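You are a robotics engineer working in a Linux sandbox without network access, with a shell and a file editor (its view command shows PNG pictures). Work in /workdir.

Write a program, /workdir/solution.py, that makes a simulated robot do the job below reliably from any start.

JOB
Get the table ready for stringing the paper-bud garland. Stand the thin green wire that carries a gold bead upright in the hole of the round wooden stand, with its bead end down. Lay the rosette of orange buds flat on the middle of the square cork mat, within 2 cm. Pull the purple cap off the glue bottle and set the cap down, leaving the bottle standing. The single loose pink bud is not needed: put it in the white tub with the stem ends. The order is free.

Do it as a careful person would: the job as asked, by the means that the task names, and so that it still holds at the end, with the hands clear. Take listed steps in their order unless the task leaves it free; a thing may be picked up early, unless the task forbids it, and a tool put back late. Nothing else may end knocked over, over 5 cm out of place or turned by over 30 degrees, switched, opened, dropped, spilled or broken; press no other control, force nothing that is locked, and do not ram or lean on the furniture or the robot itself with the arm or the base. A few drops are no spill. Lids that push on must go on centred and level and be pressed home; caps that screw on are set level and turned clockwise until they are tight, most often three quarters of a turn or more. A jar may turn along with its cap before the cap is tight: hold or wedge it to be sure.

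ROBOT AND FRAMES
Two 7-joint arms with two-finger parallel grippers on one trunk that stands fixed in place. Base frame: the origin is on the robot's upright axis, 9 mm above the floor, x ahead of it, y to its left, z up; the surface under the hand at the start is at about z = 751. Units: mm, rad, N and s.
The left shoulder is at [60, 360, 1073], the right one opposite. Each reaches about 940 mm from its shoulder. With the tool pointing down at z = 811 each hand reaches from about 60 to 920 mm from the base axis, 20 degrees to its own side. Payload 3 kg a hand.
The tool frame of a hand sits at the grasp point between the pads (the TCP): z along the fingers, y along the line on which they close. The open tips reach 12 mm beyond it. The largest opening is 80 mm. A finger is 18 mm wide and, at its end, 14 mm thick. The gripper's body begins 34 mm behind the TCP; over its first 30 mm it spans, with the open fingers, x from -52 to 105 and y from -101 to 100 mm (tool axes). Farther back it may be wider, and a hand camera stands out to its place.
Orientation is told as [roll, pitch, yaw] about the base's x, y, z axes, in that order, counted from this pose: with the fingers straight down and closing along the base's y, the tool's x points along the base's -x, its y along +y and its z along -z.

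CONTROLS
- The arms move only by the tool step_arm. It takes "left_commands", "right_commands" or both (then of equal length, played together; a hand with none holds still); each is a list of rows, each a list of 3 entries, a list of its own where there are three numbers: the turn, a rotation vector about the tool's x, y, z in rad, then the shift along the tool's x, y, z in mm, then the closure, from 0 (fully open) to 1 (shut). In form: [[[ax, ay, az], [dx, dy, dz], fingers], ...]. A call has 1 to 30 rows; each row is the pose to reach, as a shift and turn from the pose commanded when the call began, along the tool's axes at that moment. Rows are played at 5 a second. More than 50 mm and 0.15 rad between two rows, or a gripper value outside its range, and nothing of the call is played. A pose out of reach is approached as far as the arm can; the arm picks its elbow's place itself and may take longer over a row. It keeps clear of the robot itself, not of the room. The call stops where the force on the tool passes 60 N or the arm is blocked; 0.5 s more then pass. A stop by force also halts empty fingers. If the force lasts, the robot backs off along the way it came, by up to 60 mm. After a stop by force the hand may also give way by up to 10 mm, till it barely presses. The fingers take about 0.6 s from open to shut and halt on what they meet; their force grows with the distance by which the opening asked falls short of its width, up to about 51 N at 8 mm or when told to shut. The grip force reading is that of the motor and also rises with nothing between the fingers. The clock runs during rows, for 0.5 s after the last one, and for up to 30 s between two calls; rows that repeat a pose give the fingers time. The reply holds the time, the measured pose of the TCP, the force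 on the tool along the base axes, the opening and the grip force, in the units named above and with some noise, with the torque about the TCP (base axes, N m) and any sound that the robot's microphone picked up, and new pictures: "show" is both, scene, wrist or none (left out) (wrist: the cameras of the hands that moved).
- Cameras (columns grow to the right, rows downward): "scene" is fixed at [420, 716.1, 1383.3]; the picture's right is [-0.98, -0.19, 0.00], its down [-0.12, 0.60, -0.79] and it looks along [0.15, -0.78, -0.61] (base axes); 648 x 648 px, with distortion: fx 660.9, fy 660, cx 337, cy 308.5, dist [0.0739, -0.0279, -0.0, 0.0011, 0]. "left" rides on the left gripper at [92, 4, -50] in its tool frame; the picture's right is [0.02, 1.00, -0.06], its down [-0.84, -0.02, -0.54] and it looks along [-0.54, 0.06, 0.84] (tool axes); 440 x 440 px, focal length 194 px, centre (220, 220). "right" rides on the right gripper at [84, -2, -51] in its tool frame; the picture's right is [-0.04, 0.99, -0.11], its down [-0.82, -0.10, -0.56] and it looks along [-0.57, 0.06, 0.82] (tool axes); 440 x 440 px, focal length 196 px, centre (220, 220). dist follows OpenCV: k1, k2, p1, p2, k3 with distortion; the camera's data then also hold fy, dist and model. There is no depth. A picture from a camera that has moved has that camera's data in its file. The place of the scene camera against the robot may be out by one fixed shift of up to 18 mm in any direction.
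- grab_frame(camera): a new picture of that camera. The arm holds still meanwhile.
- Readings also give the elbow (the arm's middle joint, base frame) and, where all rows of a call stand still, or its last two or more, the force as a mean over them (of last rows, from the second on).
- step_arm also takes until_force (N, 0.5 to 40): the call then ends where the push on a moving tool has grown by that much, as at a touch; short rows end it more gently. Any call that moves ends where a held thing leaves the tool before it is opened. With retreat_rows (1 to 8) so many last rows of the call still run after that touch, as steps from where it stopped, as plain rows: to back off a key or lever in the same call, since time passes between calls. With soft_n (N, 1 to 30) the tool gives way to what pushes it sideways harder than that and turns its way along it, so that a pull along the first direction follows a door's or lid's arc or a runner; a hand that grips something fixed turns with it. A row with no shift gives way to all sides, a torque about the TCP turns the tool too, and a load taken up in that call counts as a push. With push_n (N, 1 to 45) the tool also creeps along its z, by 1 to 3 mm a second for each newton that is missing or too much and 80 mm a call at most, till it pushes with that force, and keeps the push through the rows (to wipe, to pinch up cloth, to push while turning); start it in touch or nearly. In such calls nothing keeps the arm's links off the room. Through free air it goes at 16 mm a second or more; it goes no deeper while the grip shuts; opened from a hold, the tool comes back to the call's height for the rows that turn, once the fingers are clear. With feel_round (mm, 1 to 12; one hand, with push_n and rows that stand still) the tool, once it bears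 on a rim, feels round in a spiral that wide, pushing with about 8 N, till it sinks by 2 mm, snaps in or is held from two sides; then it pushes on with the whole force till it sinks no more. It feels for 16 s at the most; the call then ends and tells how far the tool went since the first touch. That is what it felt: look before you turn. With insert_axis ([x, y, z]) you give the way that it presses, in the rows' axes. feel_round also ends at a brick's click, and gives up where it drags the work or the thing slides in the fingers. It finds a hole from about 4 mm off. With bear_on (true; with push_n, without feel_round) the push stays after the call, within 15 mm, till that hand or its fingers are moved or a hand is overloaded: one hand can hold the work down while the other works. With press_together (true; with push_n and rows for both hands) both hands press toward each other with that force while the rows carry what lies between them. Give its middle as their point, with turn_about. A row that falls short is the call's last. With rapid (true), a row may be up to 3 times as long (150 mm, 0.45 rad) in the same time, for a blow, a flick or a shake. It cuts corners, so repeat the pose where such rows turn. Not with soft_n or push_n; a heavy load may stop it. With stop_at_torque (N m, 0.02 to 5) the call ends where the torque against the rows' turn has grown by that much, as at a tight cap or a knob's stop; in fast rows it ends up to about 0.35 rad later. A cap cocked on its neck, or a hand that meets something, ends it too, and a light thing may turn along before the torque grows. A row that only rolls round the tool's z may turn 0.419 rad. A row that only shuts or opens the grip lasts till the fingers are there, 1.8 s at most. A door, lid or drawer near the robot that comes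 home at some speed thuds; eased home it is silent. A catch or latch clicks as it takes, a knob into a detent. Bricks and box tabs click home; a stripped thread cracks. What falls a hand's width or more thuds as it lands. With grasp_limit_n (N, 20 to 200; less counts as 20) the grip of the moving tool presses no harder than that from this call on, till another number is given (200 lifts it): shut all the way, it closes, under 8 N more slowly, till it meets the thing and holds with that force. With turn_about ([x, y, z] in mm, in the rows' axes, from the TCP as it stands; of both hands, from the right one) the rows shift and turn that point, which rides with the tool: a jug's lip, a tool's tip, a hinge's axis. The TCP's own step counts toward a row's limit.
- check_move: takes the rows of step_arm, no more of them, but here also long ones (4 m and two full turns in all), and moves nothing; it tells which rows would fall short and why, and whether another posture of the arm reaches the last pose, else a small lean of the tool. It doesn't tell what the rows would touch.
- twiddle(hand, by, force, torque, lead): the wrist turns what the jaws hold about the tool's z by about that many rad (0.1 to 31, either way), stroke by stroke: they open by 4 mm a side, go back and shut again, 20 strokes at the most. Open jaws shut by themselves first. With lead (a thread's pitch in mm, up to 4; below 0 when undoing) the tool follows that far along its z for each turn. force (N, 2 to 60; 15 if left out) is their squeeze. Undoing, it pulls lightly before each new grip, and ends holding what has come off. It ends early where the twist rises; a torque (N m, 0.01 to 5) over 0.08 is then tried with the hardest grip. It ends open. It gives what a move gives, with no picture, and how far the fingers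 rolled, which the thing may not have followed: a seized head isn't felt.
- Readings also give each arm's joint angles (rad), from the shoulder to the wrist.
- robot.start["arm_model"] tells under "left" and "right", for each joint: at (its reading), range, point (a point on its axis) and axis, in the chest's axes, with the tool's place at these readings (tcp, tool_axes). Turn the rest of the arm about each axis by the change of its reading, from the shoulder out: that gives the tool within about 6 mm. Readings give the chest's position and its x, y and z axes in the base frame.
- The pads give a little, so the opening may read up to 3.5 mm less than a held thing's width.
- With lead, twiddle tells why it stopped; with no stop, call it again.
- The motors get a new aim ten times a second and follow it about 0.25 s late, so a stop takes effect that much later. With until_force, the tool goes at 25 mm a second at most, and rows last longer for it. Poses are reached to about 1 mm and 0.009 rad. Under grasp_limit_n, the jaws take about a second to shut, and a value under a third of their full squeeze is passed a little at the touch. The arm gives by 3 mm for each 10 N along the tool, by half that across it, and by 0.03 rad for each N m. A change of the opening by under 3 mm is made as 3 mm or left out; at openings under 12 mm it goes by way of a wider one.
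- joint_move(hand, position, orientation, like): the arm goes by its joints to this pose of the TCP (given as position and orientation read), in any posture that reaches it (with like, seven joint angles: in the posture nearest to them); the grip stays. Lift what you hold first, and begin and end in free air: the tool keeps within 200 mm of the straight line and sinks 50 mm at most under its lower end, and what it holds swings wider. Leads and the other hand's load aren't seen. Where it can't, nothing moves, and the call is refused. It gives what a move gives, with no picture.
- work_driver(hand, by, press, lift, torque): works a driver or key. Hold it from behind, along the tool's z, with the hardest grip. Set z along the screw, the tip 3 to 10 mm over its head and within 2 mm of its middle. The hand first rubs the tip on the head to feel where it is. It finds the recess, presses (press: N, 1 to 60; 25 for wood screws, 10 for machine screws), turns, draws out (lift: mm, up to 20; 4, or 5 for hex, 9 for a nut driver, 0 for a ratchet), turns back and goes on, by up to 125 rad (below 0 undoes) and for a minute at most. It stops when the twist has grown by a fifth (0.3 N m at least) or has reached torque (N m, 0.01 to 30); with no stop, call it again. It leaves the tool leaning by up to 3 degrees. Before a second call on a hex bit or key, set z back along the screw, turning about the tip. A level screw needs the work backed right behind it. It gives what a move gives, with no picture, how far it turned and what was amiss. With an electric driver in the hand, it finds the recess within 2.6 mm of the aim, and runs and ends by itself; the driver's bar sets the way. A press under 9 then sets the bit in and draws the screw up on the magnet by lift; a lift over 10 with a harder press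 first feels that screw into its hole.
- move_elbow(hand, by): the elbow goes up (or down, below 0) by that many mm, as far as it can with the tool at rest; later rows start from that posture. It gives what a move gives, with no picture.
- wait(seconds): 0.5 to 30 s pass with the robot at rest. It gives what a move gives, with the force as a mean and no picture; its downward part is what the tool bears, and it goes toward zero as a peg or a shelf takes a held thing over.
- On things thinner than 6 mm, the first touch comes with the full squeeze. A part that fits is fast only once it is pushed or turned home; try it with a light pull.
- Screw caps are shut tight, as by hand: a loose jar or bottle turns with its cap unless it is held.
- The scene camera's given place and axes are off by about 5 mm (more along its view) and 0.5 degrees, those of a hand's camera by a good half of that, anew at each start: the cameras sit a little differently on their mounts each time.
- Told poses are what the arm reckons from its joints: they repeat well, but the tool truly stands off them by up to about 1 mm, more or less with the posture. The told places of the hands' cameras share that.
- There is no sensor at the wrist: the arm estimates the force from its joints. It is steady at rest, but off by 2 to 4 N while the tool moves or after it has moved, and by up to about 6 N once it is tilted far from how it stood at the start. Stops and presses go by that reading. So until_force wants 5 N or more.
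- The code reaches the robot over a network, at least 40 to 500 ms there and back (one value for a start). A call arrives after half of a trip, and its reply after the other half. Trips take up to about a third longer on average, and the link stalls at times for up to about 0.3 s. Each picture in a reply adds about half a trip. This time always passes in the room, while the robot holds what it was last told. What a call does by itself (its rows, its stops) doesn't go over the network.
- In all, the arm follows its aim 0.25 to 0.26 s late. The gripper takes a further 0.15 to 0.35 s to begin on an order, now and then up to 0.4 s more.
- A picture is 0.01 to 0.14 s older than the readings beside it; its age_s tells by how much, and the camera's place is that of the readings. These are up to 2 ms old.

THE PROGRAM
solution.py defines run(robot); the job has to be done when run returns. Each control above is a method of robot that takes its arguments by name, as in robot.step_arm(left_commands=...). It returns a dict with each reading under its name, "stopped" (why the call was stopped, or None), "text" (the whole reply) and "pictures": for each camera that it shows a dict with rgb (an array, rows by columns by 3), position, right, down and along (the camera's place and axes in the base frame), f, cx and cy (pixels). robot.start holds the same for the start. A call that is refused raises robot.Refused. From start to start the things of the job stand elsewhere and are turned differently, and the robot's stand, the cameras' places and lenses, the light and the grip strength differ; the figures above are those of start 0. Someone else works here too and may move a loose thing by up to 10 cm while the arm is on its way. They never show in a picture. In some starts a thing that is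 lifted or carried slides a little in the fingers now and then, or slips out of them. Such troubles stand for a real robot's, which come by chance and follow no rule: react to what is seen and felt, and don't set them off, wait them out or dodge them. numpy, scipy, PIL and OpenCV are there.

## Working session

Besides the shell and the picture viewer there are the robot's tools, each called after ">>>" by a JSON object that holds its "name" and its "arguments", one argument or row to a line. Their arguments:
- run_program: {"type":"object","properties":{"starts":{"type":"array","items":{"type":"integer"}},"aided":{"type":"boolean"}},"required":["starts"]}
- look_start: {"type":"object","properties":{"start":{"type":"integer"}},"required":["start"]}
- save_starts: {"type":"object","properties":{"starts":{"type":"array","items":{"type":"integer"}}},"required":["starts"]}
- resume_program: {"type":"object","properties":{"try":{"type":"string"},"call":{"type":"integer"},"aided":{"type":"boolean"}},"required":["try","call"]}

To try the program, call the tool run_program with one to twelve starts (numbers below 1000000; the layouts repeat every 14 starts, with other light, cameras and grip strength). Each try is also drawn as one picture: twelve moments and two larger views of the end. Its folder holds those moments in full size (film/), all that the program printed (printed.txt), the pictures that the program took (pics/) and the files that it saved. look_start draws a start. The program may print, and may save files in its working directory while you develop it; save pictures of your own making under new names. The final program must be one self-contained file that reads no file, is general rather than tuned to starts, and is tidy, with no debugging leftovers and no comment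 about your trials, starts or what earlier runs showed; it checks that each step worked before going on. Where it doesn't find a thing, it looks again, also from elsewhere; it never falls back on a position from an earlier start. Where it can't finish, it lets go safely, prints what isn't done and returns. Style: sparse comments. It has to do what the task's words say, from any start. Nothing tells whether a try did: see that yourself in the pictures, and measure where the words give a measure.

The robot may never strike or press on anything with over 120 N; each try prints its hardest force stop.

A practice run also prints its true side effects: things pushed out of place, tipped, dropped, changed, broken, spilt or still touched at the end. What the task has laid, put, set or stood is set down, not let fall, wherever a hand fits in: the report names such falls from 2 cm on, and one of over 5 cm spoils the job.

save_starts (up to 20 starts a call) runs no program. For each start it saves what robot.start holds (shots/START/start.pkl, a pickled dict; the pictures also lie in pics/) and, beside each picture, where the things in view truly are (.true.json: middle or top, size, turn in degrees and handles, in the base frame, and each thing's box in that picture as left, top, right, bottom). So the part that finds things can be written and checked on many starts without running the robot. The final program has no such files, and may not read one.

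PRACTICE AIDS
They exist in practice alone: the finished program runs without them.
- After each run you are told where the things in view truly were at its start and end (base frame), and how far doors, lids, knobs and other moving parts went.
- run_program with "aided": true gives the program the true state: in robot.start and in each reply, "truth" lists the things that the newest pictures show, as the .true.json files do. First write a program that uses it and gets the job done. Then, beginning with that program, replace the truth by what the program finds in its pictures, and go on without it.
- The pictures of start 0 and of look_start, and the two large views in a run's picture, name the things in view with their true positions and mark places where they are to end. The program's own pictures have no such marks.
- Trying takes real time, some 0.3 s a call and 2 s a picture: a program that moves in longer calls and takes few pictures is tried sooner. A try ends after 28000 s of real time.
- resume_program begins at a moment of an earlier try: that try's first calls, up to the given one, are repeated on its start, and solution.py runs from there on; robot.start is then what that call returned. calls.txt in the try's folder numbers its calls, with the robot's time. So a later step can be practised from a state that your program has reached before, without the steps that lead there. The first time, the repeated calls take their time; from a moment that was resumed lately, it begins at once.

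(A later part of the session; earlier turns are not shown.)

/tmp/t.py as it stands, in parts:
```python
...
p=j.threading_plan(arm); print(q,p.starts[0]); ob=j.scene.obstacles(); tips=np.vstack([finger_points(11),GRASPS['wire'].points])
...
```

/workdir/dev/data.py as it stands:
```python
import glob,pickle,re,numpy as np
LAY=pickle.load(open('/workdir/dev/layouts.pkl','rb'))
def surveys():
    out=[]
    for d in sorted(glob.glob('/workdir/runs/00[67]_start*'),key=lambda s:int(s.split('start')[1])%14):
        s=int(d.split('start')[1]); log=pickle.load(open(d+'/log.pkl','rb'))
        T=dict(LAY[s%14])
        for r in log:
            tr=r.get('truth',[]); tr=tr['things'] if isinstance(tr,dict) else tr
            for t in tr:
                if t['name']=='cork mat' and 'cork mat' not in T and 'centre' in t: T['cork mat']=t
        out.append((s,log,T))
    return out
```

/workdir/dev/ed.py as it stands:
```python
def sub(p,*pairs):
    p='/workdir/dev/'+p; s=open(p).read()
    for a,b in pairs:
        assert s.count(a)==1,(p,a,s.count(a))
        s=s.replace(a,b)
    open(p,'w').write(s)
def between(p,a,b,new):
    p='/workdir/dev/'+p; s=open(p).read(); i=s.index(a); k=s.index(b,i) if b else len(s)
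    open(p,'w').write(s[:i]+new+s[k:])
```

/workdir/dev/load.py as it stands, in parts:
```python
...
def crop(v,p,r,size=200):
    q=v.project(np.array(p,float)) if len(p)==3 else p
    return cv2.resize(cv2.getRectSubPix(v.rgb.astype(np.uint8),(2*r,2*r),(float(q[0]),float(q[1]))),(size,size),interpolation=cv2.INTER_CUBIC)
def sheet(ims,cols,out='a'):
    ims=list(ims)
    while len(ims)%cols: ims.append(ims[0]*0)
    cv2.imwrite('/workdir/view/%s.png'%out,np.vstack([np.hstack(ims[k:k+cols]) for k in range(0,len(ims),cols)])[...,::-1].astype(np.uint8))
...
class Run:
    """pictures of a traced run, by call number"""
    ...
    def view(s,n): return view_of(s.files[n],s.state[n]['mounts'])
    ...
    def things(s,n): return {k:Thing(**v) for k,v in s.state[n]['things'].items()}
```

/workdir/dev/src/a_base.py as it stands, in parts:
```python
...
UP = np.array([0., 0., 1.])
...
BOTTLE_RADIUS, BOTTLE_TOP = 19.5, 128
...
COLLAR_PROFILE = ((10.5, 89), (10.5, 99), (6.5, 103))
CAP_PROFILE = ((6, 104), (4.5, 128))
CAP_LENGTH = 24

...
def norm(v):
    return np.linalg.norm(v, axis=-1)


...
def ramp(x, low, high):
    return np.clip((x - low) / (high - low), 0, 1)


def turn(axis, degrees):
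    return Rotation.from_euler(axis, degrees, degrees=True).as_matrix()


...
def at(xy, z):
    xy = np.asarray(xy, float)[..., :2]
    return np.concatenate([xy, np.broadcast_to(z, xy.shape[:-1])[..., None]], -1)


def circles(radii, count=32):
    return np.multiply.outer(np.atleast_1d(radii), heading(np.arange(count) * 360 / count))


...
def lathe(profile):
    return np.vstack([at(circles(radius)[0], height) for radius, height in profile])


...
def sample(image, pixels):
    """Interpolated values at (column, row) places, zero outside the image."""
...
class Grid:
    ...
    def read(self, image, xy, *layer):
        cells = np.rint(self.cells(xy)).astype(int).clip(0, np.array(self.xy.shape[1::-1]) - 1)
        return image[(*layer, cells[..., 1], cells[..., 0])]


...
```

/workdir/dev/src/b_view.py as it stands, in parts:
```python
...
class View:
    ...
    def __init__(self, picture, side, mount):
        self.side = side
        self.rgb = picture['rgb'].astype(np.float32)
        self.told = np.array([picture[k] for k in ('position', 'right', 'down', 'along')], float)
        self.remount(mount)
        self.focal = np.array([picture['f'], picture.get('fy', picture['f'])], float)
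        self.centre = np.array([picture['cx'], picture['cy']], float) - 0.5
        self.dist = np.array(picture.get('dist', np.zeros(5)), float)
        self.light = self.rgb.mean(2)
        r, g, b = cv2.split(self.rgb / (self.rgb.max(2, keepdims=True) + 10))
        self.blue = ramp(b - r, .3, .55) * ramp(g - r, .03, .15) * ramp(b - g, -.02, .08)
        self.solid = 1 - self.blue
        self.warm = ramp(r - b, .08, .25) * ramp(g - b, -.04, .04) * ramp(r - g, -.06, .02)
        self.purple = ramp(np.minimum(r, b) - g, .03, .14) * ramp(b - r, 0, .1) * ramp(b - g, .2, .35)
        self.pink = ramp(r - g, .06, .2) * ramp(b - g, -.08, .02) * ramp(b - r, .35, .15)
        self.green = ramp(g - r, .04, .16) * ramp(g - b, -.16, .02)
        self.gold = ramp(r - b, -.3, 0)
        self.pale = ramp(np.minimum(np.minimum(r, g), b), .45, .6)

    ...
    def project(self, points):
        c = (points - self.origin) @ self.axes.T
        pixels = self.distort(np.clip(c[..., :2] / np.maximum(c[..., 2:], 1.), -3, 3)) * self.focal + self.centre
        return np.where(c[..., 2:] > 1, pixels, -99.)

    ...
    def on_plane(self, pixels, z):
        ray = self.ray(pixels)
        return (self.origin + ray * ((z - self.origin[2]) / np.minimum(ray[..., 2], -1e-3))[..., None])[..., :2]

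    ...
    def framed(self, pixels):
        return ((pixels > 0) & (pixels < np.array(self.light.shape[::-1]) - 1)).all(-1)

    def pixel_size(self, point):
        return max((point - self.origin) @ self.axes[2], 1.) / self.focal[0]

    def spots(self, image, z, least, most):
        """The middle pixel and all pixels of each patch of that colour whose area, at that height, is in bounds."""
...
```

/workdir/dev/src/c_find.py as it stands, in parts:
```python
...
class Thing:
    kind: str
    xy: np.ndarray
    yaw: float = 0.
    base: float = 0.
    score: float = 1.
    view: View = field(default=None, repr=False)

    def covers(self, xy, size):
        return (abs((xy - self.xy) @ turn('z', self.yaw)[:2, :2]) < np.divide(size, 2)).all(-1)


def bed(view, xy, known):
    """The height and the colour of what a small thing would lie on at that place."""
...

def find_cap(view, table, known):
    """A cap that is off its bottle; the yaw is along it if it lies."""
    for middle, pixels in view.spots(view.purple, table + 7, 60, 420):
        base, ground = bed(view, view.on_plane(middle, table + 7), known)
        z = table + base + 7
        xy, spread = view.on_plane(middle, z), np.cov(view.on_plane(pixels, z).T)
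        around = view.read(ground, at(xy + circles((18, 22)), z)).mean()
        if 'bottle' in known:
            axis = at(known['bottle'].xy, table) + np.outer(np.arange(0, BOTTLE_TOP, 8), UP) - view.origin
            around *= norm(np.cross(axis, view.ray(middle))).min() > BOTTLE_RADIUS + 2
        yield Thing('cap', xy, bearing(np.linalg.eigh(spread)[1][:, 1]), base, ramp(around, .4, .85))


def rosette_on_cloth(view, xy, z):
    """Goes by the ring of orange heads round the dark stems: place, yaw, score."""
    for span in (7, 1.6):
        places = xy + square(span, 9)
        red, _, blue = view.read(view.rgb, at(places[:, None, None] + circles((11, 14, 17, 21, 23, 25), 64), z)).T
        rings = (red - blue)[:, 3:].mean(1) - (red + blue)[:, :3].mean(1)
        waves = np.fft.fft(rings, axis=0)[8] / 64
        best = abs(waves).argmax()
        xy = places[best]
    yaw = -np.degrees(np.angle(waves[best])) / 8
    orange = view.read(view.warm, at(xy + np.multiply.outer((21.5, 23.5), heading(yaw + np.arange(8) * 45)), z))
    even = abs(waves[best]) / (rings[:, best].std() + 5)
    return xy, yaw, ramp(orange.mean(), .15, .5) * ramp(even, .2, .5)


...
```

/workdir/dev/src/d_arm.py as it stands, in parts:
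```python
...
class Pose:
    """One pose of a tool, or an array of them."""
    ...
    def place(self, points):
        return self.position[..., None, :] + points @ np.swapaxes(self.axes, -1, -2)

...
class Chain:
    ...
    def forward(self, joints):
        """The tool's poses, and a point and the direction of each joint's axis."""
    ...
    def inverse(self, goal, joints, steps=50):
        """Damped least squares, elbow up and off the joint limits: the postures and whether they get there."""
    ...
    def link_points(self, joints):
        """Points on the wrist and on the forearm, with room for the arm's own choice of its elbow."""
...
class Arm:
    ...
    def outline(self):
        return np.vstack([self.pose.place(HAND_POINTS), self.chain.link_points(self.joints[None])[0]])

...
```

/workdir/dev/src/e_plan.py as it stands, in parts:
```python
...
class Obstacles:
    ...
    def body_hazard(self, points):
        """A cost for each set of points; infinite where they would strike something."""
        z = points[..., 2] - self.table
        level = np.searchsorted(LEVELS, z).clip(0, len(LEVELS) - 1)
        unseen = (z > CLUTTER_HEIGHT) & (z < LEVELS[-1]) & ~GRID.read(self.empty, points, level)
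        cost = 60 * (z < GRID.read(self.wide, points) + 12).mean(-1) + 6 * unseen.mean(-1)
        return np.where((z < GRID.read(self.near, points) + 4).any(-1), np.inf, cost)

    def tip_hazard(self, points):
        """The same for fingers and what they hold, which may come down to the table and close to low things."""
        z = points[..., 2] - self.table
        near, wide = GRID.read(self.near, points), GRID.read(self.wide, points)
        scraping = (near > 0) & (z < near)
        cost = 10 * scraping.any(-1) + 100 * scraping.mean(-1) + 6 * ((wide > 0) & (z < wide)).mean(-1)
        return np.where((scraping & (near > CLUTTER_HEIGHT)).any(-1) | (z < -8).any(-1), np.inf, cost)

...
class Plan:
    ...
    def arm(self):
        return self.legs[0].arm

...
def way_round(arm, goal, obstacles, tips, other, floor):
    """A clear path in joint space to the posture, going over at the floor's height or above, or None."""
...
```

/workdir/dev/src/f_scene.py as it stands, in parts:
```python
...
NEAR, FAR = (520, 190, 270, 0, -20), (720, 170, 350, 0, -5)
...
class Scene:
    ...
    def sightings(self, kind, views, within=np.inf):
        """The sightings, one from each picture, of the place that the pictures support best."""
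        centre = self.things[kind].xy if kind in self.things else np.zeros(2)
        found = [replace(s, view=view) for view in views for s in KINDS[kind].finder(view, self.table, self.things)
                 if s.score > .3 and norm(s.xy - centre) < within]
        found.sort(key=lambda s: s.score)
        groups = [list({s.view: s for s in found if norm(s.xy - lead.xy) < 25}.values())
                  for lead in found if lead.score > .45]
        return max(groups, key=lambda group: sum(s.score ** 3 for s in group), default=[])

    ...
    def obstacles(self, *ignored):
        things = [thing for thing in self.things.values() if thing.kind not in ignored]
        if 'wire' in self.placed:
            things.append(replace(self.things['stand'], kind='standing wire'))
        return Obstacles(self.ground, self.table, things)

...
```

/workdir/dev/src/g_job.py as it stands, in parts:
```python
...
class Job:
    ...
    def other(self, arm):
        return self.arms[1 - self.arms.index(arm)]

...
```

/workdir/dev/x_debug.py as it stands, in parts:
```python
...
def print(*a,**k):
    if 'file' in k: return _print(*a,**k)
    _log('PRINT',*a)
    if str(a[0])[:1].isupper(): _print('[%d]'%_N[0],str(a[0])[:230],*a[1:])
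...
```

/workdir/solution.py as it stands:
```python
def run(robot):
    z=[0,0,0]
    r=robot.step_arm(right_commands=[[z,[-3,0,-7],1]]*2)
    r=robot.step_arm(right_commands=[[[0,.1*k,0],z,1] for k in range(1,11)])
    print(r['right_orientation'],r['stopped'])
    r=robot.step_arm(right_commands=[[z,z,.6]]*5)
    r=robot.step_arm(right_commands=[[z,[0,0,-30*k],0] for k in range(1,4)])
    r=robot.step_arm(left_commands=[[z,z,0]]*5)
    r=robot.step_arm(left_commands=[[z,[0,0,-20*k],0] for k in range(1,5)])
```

```bash
cd /workdir && cat > /tmp/e.py <<'E'
import sys; sys.path.insert(0,'/workdir/dev')
from ed import *
between('src/e_plan.py','def way_round',None,'''def way_round(arm, goal, obstacles, tips, other, floor):
    """A clear path to the posture, as low as may be but not under the floor's height, or None.

    The tool turns as it would if the joints went straight to their goals, which keeps them off their limits.
    """
    chain, neighbour = arm.chain, cKDTree(other.outline())
    direct = np.linspace(arm.joints, goal, 9)
    swept = chain.forward(direct)[0]
    ends = swept[[0, -1]]
    for places in (np.linspace(*ends.position, len(direct)), swept.position):
        raised = direct
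        for height in obstacles.table + floor + np.array([0, 30, 60, 90, 120, 160, 220, 300]):
            higher, reached = chain.inverse(Pose(at(places, places[:, 2].clip(height)), swept.axes), raised, 25)
            raised = np.where(reached[:, None], higher, raised)
            stops = [direct[0], *raised, goal]
            joints = np.vstack([np.linspace(a, b, int(norm(a - b) / .007) + 2) for a, b in zip(stops, stops[1:])])
            path = chain.forward(joints)[0]
            checked = np.flatnonzero(norm(path.position[:, None] - ends.position).min(1) > 15)[::4]
            if not len(checked):
                return path
            body = np.concatenate([path[checked].place(HAND_POINTS), chain.link_points(joints[checked])], 1)
            ahead = path[checked].place(tips)
            if (np.isfinite(obstacles.body_hazard(body)).all() and (obstacles.tip_hazard(ahead) < 10).all()
                    and ahead[..., 2].min() > min(obstacles.table + 4, ends.place(tips)[..., 2].min())
                    and neighbour.query(body[:, ::3], distance_upper_bound=20)[0].min() > 20):
                return path
    return None
''')
E
python /tmp/e.py; cat >> /tmp/t.py <<'E'
import time; t=time.time()
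path=way_round(arm,p.starts[0],ob,tips,j.arms[1],62); print(time.time()-t); print(path.position[::40]-j.table*UP)
E
python /tmp/t.py | tail -22
```

```text
 [437.94 144.69 116.51]
 [431.62 149.24  90.97]
 [424.66 149.72  71.91]
 [418.71 146.51  59.83]
 [415.19 140.45  54.92]
 [415.13 132.7   57.09]
 [419.1  124.6   66.02]
 [427.15 117.49  81.21]
 [438.92 112.55 102.02]
 [453.62 110.68 127.7 ]
 [469.93 110.73 152.38]
 [484.33 100.93 153.11]
 [494.48  87.56 152.08]
 [512.74  72.15 152.12]
 [529.71  56.8  151.63]
 [545.98  39.95 151.56]
 [563.47  23.74 151.43]
 [580.02   7.95 150.6 ]
 [596.83  -8.29 151.1 ]
 [614.15 -24.23 151.37]
 [630.56 -40.49 150.82]
 [642.73 -49.96 122.31]]
```

```bash
cd /workdir && cat >> /tmp/t.py <<'E'
print('=====')
direct = np.linspace(arm.joints, p.starts[0], 9); swept = chain.forward(direct)[0]; places=np.linspace(*swept[[0,-1]].position,9)
for steps in (25,10):
  raised=direct
  for h in (62,92,122,152):
    raised,reached=chain.inverse(Pose(at(places, places[:, 2].clip(j.table+h)), swept.axes), raised, steps); print(reached.astype(int))
  print(raised)
E
python /tmp/t.py | sed -n '/=====/,$p'
```

```text
=====
[1 1 1 1 1 1 1 1 1]
[1 1 1 1 1 1 1 1 1]
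[1 1 1 1 1 1 1 1 1]
[1 1 1 1 1 1 1 1 1]
[[ 2.37  0.65 -1.54  2.69  1.08  0.32 -0.01]
 [ 0.89 -0.   -0.33  2.57 -0.7   0.43  1.43]
 [ 0.62  0.1  -0.03  2.41 -0.4   0.57  1.34]
 [ 0.61  0.2  -0.02  2.23 -0.12  0.71  1.25]
 [ 0.57  0.32 -0.01  2.03  0.14  0.88  1.16]
 [ 0.52  0.45 -0.01  1.83  0.38  1.06  1.09]
 [ 0.45  0.6  -0.01  1.62  0.62  1.24  1.02]
 [ 0.39  0.76 -0.    1.42  0.85  1.43  0.97]
 [ 0.35  0.96 -0.    1.19  1.08  1.6   0.93]]
[1 1 1 1 1 1 1 1 1]
[1 1 1 1 1 1 1 1 1]
[1 1 1 1 1 1 1 1 1]
[1 1 1 1 1 1 1 1 1]
[[ 2.45  0.36 -1.73  2.78  0.3   0.12  0.56]
 [ 2.21  0.35 -1.55  2.61  0.15  0.33  0.83]
 [ 1.83  0.27 -1.2   2.43  0.06  0.52  1.01]
 [ 1.42  0.3  -0.84  2.23  0.22  0.72  1.01]
 [ 1.14  0.39 -0.61  2.02  0.41  0.93  0.98]
 [ 0.89  0.5  -0.44  1.81  0.59  1.13  0.96]
 [ 0.68  0.62 -0.29  1.61  0.76  1.32  0.95]
 [ 0.5   0.77 -0.14  1.41  0.93  1.47  0.94]
 [ 0.35  0.96 -0.01  1.19  1.08  1.6   0.93]]
```

```bash
cd /workdir && sed -i 's/swept.axes), raised, 25)/swept.axes), raised, 10)/; s/direct = np.linspace(arm.joints, goal, 9)/direct = np.linspace(arm.joints, goal, 12)/' dev/src/e_plan.py && python /tmp/t.py | sed -n '11,/=====/p' | awk 'NR%2==1'; cat > /tmp/c.py <<'E'
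import sys; sys.path.insert(0,'/workdir/dev')
from load import *
ims=[]
for tag,lo,hi in (('030_start0',113,165),('030_start7',93,135),('030_start6',106,125)):
    R=Run(tag)
    for n in R.files:
        if lo<n<hi:
            v=R.view(n); c=np.array(R.state[n]['truth']['cap'][0])
            if v.framed(v.project(c)):
                im=crop(v,c,int(24/v.pixel_size(c)),160); cv2.putText(im,'%s %d'%(tag[-1],n),(2,12),0,.45,(255,255,0)); ims.append(im)
sheet(ims,8)
E
python /tmp/c.py
```

```text
0.06909584999084473
 [447.43 138.46  82.9 ]
 [449.13 138.56 125.19]
 [448.47 128.35 151.76]
 [474.12 104.68 150.72]
 [495.19  86.02 151.3 ]
 [517.57  66.   152.15]
 [544.18  41.6  151.8 ]
 [573.    13.98 151.43]
 [605.04 -15.58 151.77]
 [637.66 -47.16 151.04]]
```

View /workdir/view/a.png

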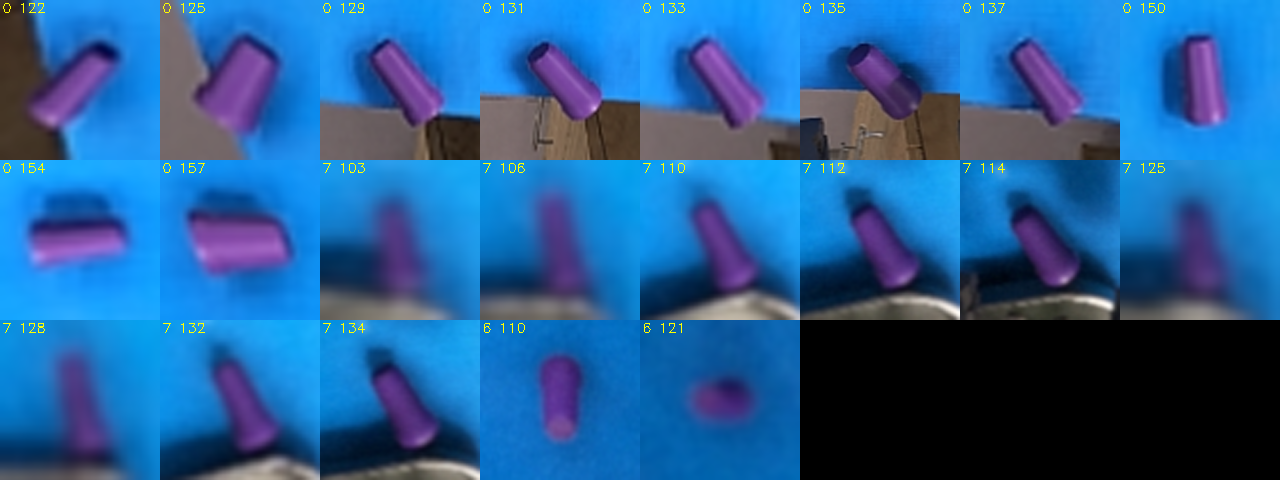

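```bash
cd /workdir && cat > /tmp/e.py <<'E'
import sys; sys.path.insert(0,'/workdir/dev')
from ed import *
between('src/c_find.py','def find_cap','def rosette_on_cloth','''def likeness(outline, pixels):
    """How well two convex shapes in a picture cover each other, whatever their place and size."""
    hulls = []
    for points in (outline, (pixels[:, None] + circles(.4, 4)).reshape(-1, 2)):
        hull = cv2.convexHull(points.astype(np.float32))
        area, x, y = (cv2.moments(hull)[k] + 1e-6 for k in ('m00', 'm10', 'm01'))
        hulls.append(((hull - [x / area, y / area]) * 100 / np.sqrt(area)).astype(np.float32))
    return cv2.intersectConvexConvex(*hulls)[0] / 100 ** 2


def find_cap(view, table, known):
    """A cap that is off its bottle; if it lies, the yaw points toward its open end."""
    shape = lathe(CAP_PROFILE) - (BOTTLE_TOP - CAP_LENGTH / 2) * UP
    for middle, pixels in view.spots(view.purple, table + CAP_RADIUS, 60, 420):
        base, ground = bed(view, view.on_plane(middle, table + CAP_RADIUS), known)
        if 'bottle' in known:
            axis = at(known['bottle'].xy, table) + np.outer(np.arange(0, BOTTLE_TOP, 8), UP) - view.origin
            if norm(np.cross(axis, view.ray(middle))).min() < BOTTLE_RADIUS + 2:
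                continue
        for lying, height, yaws in ((False, CAP_LENGTH / 2, [0]), (True, CAP_RADIUS, range(0, 360, 5))):
            z = table + base + height
            xy = view.on_plane(middle, z)
            fit, yaw = max((likeness(view.project(shape @ turn('y', 90 * lying) @ turn('z', -yaw) + at(xy, z)), pixels),
                            yaw) for yaw in yaws)
            fit += .04 * (lying == ('cap' in known and known['cap'].lying))
            around = view.read(ground, at(xy + circles((18, 22)), z)).mean()
            yield Thing('cap', xy, yaw, base, ramp(around, .1, .6) * ramp(fit, .5, 1), lying)


''')
sub('src/c_find.py',("    score: float = 1.\n","    score: float = 1.\n    lying: bool = False\n"))
sub('src/a_base.py',("CAP_PROFILE = ((6, 104), (4.5, 128))\nCAP_LENGTH = 24","CAP_PROFILE = ((6, 104), (4.2, 128))\nCAP_LENGTH, CAP_RADIUS = 24, 5.5"))
sub('src/f_scene.py',("if norm(s.xy - lead.xy) < 25}.values())","if norm(s.xy - lead.xy) < 25 and s.lying == lead.lying}.values())"))
E
python /tmp/e.py; cat > dev/ev_cap.py <<'E'
import sys; sys.path.insert(0,'/workdir/dev')
from load import *
for tag in sys.argv[1:]:
  for d in sorted(glob.glob('/workdir/runs/'+tag+'*')):
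    if not os.path.exists(d+'/state.pkl'): continue
    R=Run(os.path.basename(d)); out=[]
    for n in R.files:
        st=R.state[n]; c,yaw,tilt=st['truth']['cap']; c=np.array(c)
        if c[2]>st['table']+20: continue
        v=R.view(n)
        if not v.framed(v.project(c)): continue
        K=R.things(n); K.pop('cap',None)
        S=[s for s in find_cap(v,st['table'],K) if s.score>.3]
        near=[s for s in S if norm(s.xy-c[:2])<20]; far=[s for s in S if norm(s.xy-c[:2])>=20]
        b=max(near,key=lambda s:s.score,default=None)
        out.append('%d%s:'%(n,'L' if tilt>45 else 'S')+('-' if not b else '%s%d/%d e%.0f'%('L%d '%b.yaw if b.lying else 'S',100*b.score,100*min(s.score for s in near),norm(b.xy-c[:2])))+(' FAR%d'%(100*max(s.score for s in far)) if far else ''))
    print(os.path.basename(d),' | '.join(out[:22]))
E
python dev/ev_cap.py 030_start0 030_start7 030_start6 030_start1 030_start3 028_start9
```

```text
030_start0 122L:L310 87/75 e4 | 125L:L310 88/88 e2 | 129L:L310 88/62 e3 | 131L:L310 86/49 e2 | 133L:L310 87/62 e2 | 135L:L310 79/40 e2 | 137L:L310 87/64 e3 | 150L:L270 89/87 e1 | 154L:L270 93/56 e1 | 157L:L270 87/43 e1 | 175L:L270 93/55 e1 | 178L:L270 86/44 e1 | 250L:L275 85/67 e1 | 253L:L270 88/43 e1 | 257L:L270 88/68 e1 | 260L:L270 86/43 e1 | 262L:L270 86/79 e5 | 263L:L270 91/36 e2 | 266L:L270 93/55 e1 | 270L:L270 86/86 e1 | 273L:L270 94/66 e1 | 275L:-
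030_start7 103L:L0 83/62 e6 | 106L:L5 78/78 e5 | 110L:L10 86/54 e5 | 112L:L10 91/42 e4 | 114L:L10 91/35 e5 | 125L:L5 84/64 e8 | 128L:L5 73/73 e6 | 132L:L10 89/49 e4 | 134L:L10 91/45 e4 | 136L:L10 89/40 e5 | 147L:L5 84/53 e7 | 150L:L15 70/70 e5 | 154L:L10 89/55 e4 | 156L:L10 90/47 e5 | 158L:L10 90/43 e5 | 169L:L5 80/62 e9 | 172L:L10 73/73 e5 | 176L:- | 178L:- | 180L:L5 87/87 e11 | 189L:L10 93/93 e2 | 191L:L15 50/50 e5
030_start6 110S:S100/91 e2 | 121S:S95/67 e1 | 138S:S97/70 e3 | 140S:S100/68 e2 | 146S:S100/68 e3 | 152S:S91/73 e1 | 159S:S100/73 e1 | 161S:S99/78 e1 | 174S:S90/75 e1
030_start1 110S:S100/88 e2 | 120S:S98/64 e1 | 152S:S97/58 e1 | 159S:S74/66 e5 | 174S:S95/65 e1
030_start18 98S:S100/86 e4 | 109S:- | 112S:S94/71 e1 | 132S:- | 135S:S85/82 e1 | 149S:S98/72 e2 | 164S:- | 167S:S86/84 e1
030_start3 94S:- | 103S:S93/78 e2 | 106S:S99/64 e3 | 135S:S89/77 e2 | 138S:S99/71 e2
028_start9 106S:S100/89 e3 | 116S:- | 117S:S80/78 e1 | 119S:S99/66 e2 | 120S:S98/85 e1 | 124S:S95/83 e0 | 126S:- | 135S:S79/48 e2 | 139S:- | 141S:- | 163S:- | 164S:S78/77 e1 | 166S:S99/69 e2 | 167S:S98/88 e1 | 182S:L75 90/83 e7 | 185S:- | 186S:S78/76 e1 | 188S:S97/69 e2 | 189S:S99/89 e1
```

```bash
cd /workdir && cat > /tmp/c.py <<'E'
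import sys; sys.path.insert(0,'/workdir/dev')
from load import *
ims=[]
for tag,ns in (('030_start3',[94]),('030_start18',[109]),('028_start9',[116,126,182]),('030_start7',[176])):
    R=Run(tag)
    for n in ns:
        v=R.view(n); c=np.array(R.state[n]['truth']['cap'][0])
        im=crop(v,c,int(50/v.pixel_size(c)),160); cv2.putText(im,'%s %d'%(tag[-1],n),(2,12),0,.45,(255,255,0)); ims.append(im)
sheet(ims,6)
E
python /tmp/c.py
```

```text
(no output)
```

View /workdir/view/a.png

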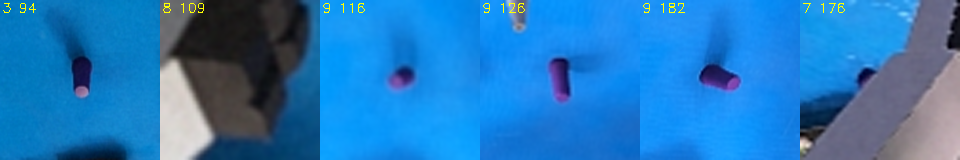

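```bash
cd /workdir && cat > /tmp/c.py <<'E'
import sys; sys.path.insert(0,'/workdir/dev')
from load import *
for tag,ns in (('030_start3',[94]),('028_start9',[116,126,182])):
    R=Run(tag)
    for n in ns:
        v=R.view(n); c=np.array(R.state[n]['truth']['cap'][0]); x,y=v.project(c).round().astype(int)
        print(n,v.rgb[y-3:y+4:3,x].tolist(),v.purple[y-3:y+4:3,x],[ (m.round(),len(p),round(v.purple[p[:,1],p[:,0]].sum()*v.pixel_size(c)**2)) for m,p in v.spots(v.purple,c[2],0,2000) if norm(m-[x,y])<15])
E
python /tmp/c.py
```

```text
94 [[19.0, 17.0, 66.0], [18.0, 15.0, 68.0], [25.0, 15.0, 66.0]] [0.   0.08 0.92] [(array([227., 120.]), 2, 1), (array([222., 134.]), 37, 20)]
116 [[11.0, 40.0, 104.0], [95.0, 63.0, 139.0], [90.0, 118.0, 211.0]] [0. 1. 0.] [(array([162., 208.]), 18, 57)]
126 [[60.0, 36.0, 113.0], [73.0, 43.0, 128.0], [80.0, 47.0, 138.0]] [1. 1. 1.] [(array([225., 305.]), 85, 166)]
182 [[31.0, 25.0, 88.0], [38.0, 28.0, 100.0], [75.0, 49.0, 140.0]] [0.28 0.55 1.  ] [(array([351., 157.]), 103, 131)]
```

```bash
cd /workdir && cat > /tmp/e.py <<'E'
import sys; sys.path.insert(0,'/workdir/dev')
from ed import *
sub('src/b_view.py',("        self.pink =","        self.violet = ramp(r - g, -.12, 0) * ramp(b - r, 0, .1) * ramp(b - g, .2, .35)\n        self.pink ="))
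sub('src/c_find.py',("view.spots(view.purple, table + CAP_RADIUS, 60, 420):\n","view.spots(view.violet, table + CAP_RADIUS, 50, 420):\n        colour = ramp(sample(view.purple, pixels).mean(), .05, .25)\n"),
("base, ramp(around, .1, .6) * ramp(fit","base, colour * ramp(around, .1, .6) * ramp(fit"))
sub('ev_cap.py',("        if not v.framed(v.project(c)): continue\n",""),("        b=max(near","        if not far and not v.framed(v.project(c)): continue\n        b=max(near"),("' | '.join(out[:22])","' | '.join(out[:9]+[o for o in out[9:] if 'FAR' in o or 'S:L' in o])"))
E
python /tmp/e.py; python dev/ev_cap.py 030 028
```

```text
030_start0 122L:L310 86/73 e3 | 125L:L310 88/88 e2 | 129L:L310 86/60 e2 | 131L:L310 89/49 e2 | 133L:L310 84/63 e2 | 135L:L310 84/37 e1 | 137L:L310 87/64 e2 | 150L:S87/86 e2 | 154L:L275 84/67 e1 | 348L:- FAR33
030_start1 110S:S98/87 e2 | 120S:S97/55 e1 | 122S:- FAR34 | 152S:S97/54 e1 | 154S:- FAR58 | 159S:S72/65 e5 | 174S:S96/63 e1
030_start18 98S:S100/86 e4 | 109S:- | 111S:- FAR33 | 112S:S92/68 e1 | 132S:- | 134S:- FAR48 | 135S:S94/71 e1 | 149S:S93/79 e1 | 164S:- | 166S:- FAR43 | 167S:S93/74 e1 FAR33
030_start3 94S:S73/66 e4 | 103S:S96/69 e2 | 106S:S100/67 e3 | 135S:S99/69 e2 | 138S:S100/63 e2
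030_start5 95S:S100/87 e1 | 104S:S88/82 e4 | 105S:S96/47 e2 | 108S:S99/69 e2 | 122S:S94/79 e1 | 124S:S100/88 e2 | 187S:L100 71/70 e0 | 188S:S98/45 e2 | 191S:S100/69 e2 | 262S:L105 64/63 e0
030_start6 110S:S100/87 e2 | 121S:S93/69 e1 | 138S:S100/82 e3 | 140S:S100/77 e2 | 146S:S100/75 e3 | 152S:S93/56 e1 | 159S:S99/71 e1 | 161S:S97/75 e1 | 174S:S96/57 e1
030_start7 103L:L5 86/63 e6 | 105L:- FAR44 | 106L:L5 84/33 e4 | 110L:L10 82/61 e4 | 112L:L10 88/45 e4 | 114L:L10 89/37 e4 | 125L:L10 84/55 e7 | 127L:- FAR38 | 128L:L5 82/31 e4 | 149L:- FAR33 | 221L:- FAR41
030_start8 98S:S100/87 e4 | 109S:L305 36/36 e8 | 112S:S97/74 e2 | 116S:- | 118S:- | 141S:S88/86 e3 | 144S:S98/77 e2
028_start0 278S:S97/62 e1 | 285S:S97/69 e1 | 292S:S98/64 e1 | 299S:S97/91 e2 FAR39 | 301S:S93/89 e3 | 310S:- | 326S:S97/63 e1 | 333S:S97/62 e1 | 340S:S96/62 e2Traceback (most recent call last):
  File "/workdir/dev/ev_cap.py", line 8, in <module>
    st=R.state[n]; c,yaw,tilt=st['truth']['cap']; c=np.array(c)
                              ~~~~~~~~~~~^^^^^^^
KeyError: 'cap'
```

```bash
cd /workdir && sed -i 's/self.violet = ramp(r - g, -.12, 0)/self.violet = ramp(r - g, -.05, .04)/' dev/src/b_view.py && python dev/ev_cap.py 030; cat > /tmp/c.py <<'E'
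import sys; sys.path.insert(0,'/workdir/dev')
from load import *
for tag,ns in (('030_start1',[154]),('030_start18',[134,167]),('030_start7',[105,221])):
    R=Run(tag)
    for n in ns:
        v=R.view(n); K=R.things(n); K.pop('cap',None)
        print(tag,n,[(s.xy.round(),round(s.score,2)) for s in find_cap(v,R.state[n]['table'],K) if s.score>.2 and s.lying],K['bottle'].xy)
E
python /tmp/c.py
```

```text
030_start0 122L:L310 88/78 e3 | 125L:L310 88/88 e2 | 129L:L310 86/62 e2 | 131L:L310 88/50 e2 | 133L:L310 88/61 e2 | 135L:L310 84/38 e1 | 137L:L310 88/63 e3 | 150L:S87/86 e2 | 154L:L270 92/52 e1 | 302L:L275 89/62 e1 FAR36 | 338L:L275 86/64 e1 FAR35
030_start1 110S:S100/88 e2 | 120S:S97/58 e1 | 152S:S100/62 e1 | 159S:S73/64 e5 | 174S:S96/54 e1
030_start18 98S:S100/85 e4 | 109S:- | 111S:- FAR40 | 112S:S85/69 e1 | 132S:- | 134S:- FAR47 | 135S:S93/71 e1 | 149S:S99/75 e1 | 164S:- | 166S:- FAR52 | 167S:S90/78 e1 FAR31
030_start3 94S:S83/74 e4 | 103S:S94/68 e2 | 106S:S100/65 e3 | 135S:S96/67 e2 | 138S:S98/67 e2
030_start5 95S:S99/87 e1 | 104S:S96/91 e5 | 105S:S98/42 e2 | 108S:S97/70 e2 | 122S:S92/77 e1 | 124S:S100/84 e2 | 187S:S85/79 e7 | 188S:S93/42 e2 | 191S:S97/66 e2
030_start6 110S:S100/87 e2 | 121S:S96/63 e1 | 138S:S100/77 e2 | 140S:S100/76 e3 | 146S:S100/75 e3 | 152S:S94/66 e1 | 159S:S99/71 e1 | 161S:S98/76 e1 | 174S:S97/60 e1
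030_start7 102L:- FAR35 | 103L:L5 84/63 e7 | 105L:- FAR45 | 106L:L5 87/30 e4 | 110L:L10 85/56 e4 | 112L:L10 89/44 e4 | 114L:L10 90/35 e4 | 125L:L10 85/57 e7 | 127L:- FAR38 | 149L:- FAR33 | 221L:- FAR41
030_start8 98S:S100/91 e4 | 109S:L310 65/64 e8 | 112S:S96/79 e1 | 116S:- | 118S:- | 141S:S98/87 e3 | 144S:S92/75 e2
030_start1 154 [] [ 640.6  -160.46]
030_start18 134 [(array([736., 310.]), np.float64(0.28)), (array([877., 211.]), np.float64(0.24)), (array([924., 220.]), np.float64(0.35)), (array([961., 254.]), np.float64(0.2)), (array([961., 431.]), np.float64(0.47)), (array([999., 323.]), np.float64(0.32)), (array([996., 368.]), np.float64(0.23))] [ 643.35 -230.22]
030_start18 167 [(array([ 742., -383.]), np.float64(0.79)), (array([982., 303.]), np.float64(0.21)), (array([992., 348.]), np.float64(0.32))] [ 643.21 -230.14]
030_start7 105 [(array([855., 329.]), np.float64(0.46)), (array([854., 269.]), np.float64(0.29)), (array([859., 295.]), np.float64(0.31))] [ 470.07 -207.18]
030_start7 221 [(array([849., 259.]), np.float64(0.41)), (array([858., 292.]), np.float64(0.26))] [ 471.13 -206.12]
```

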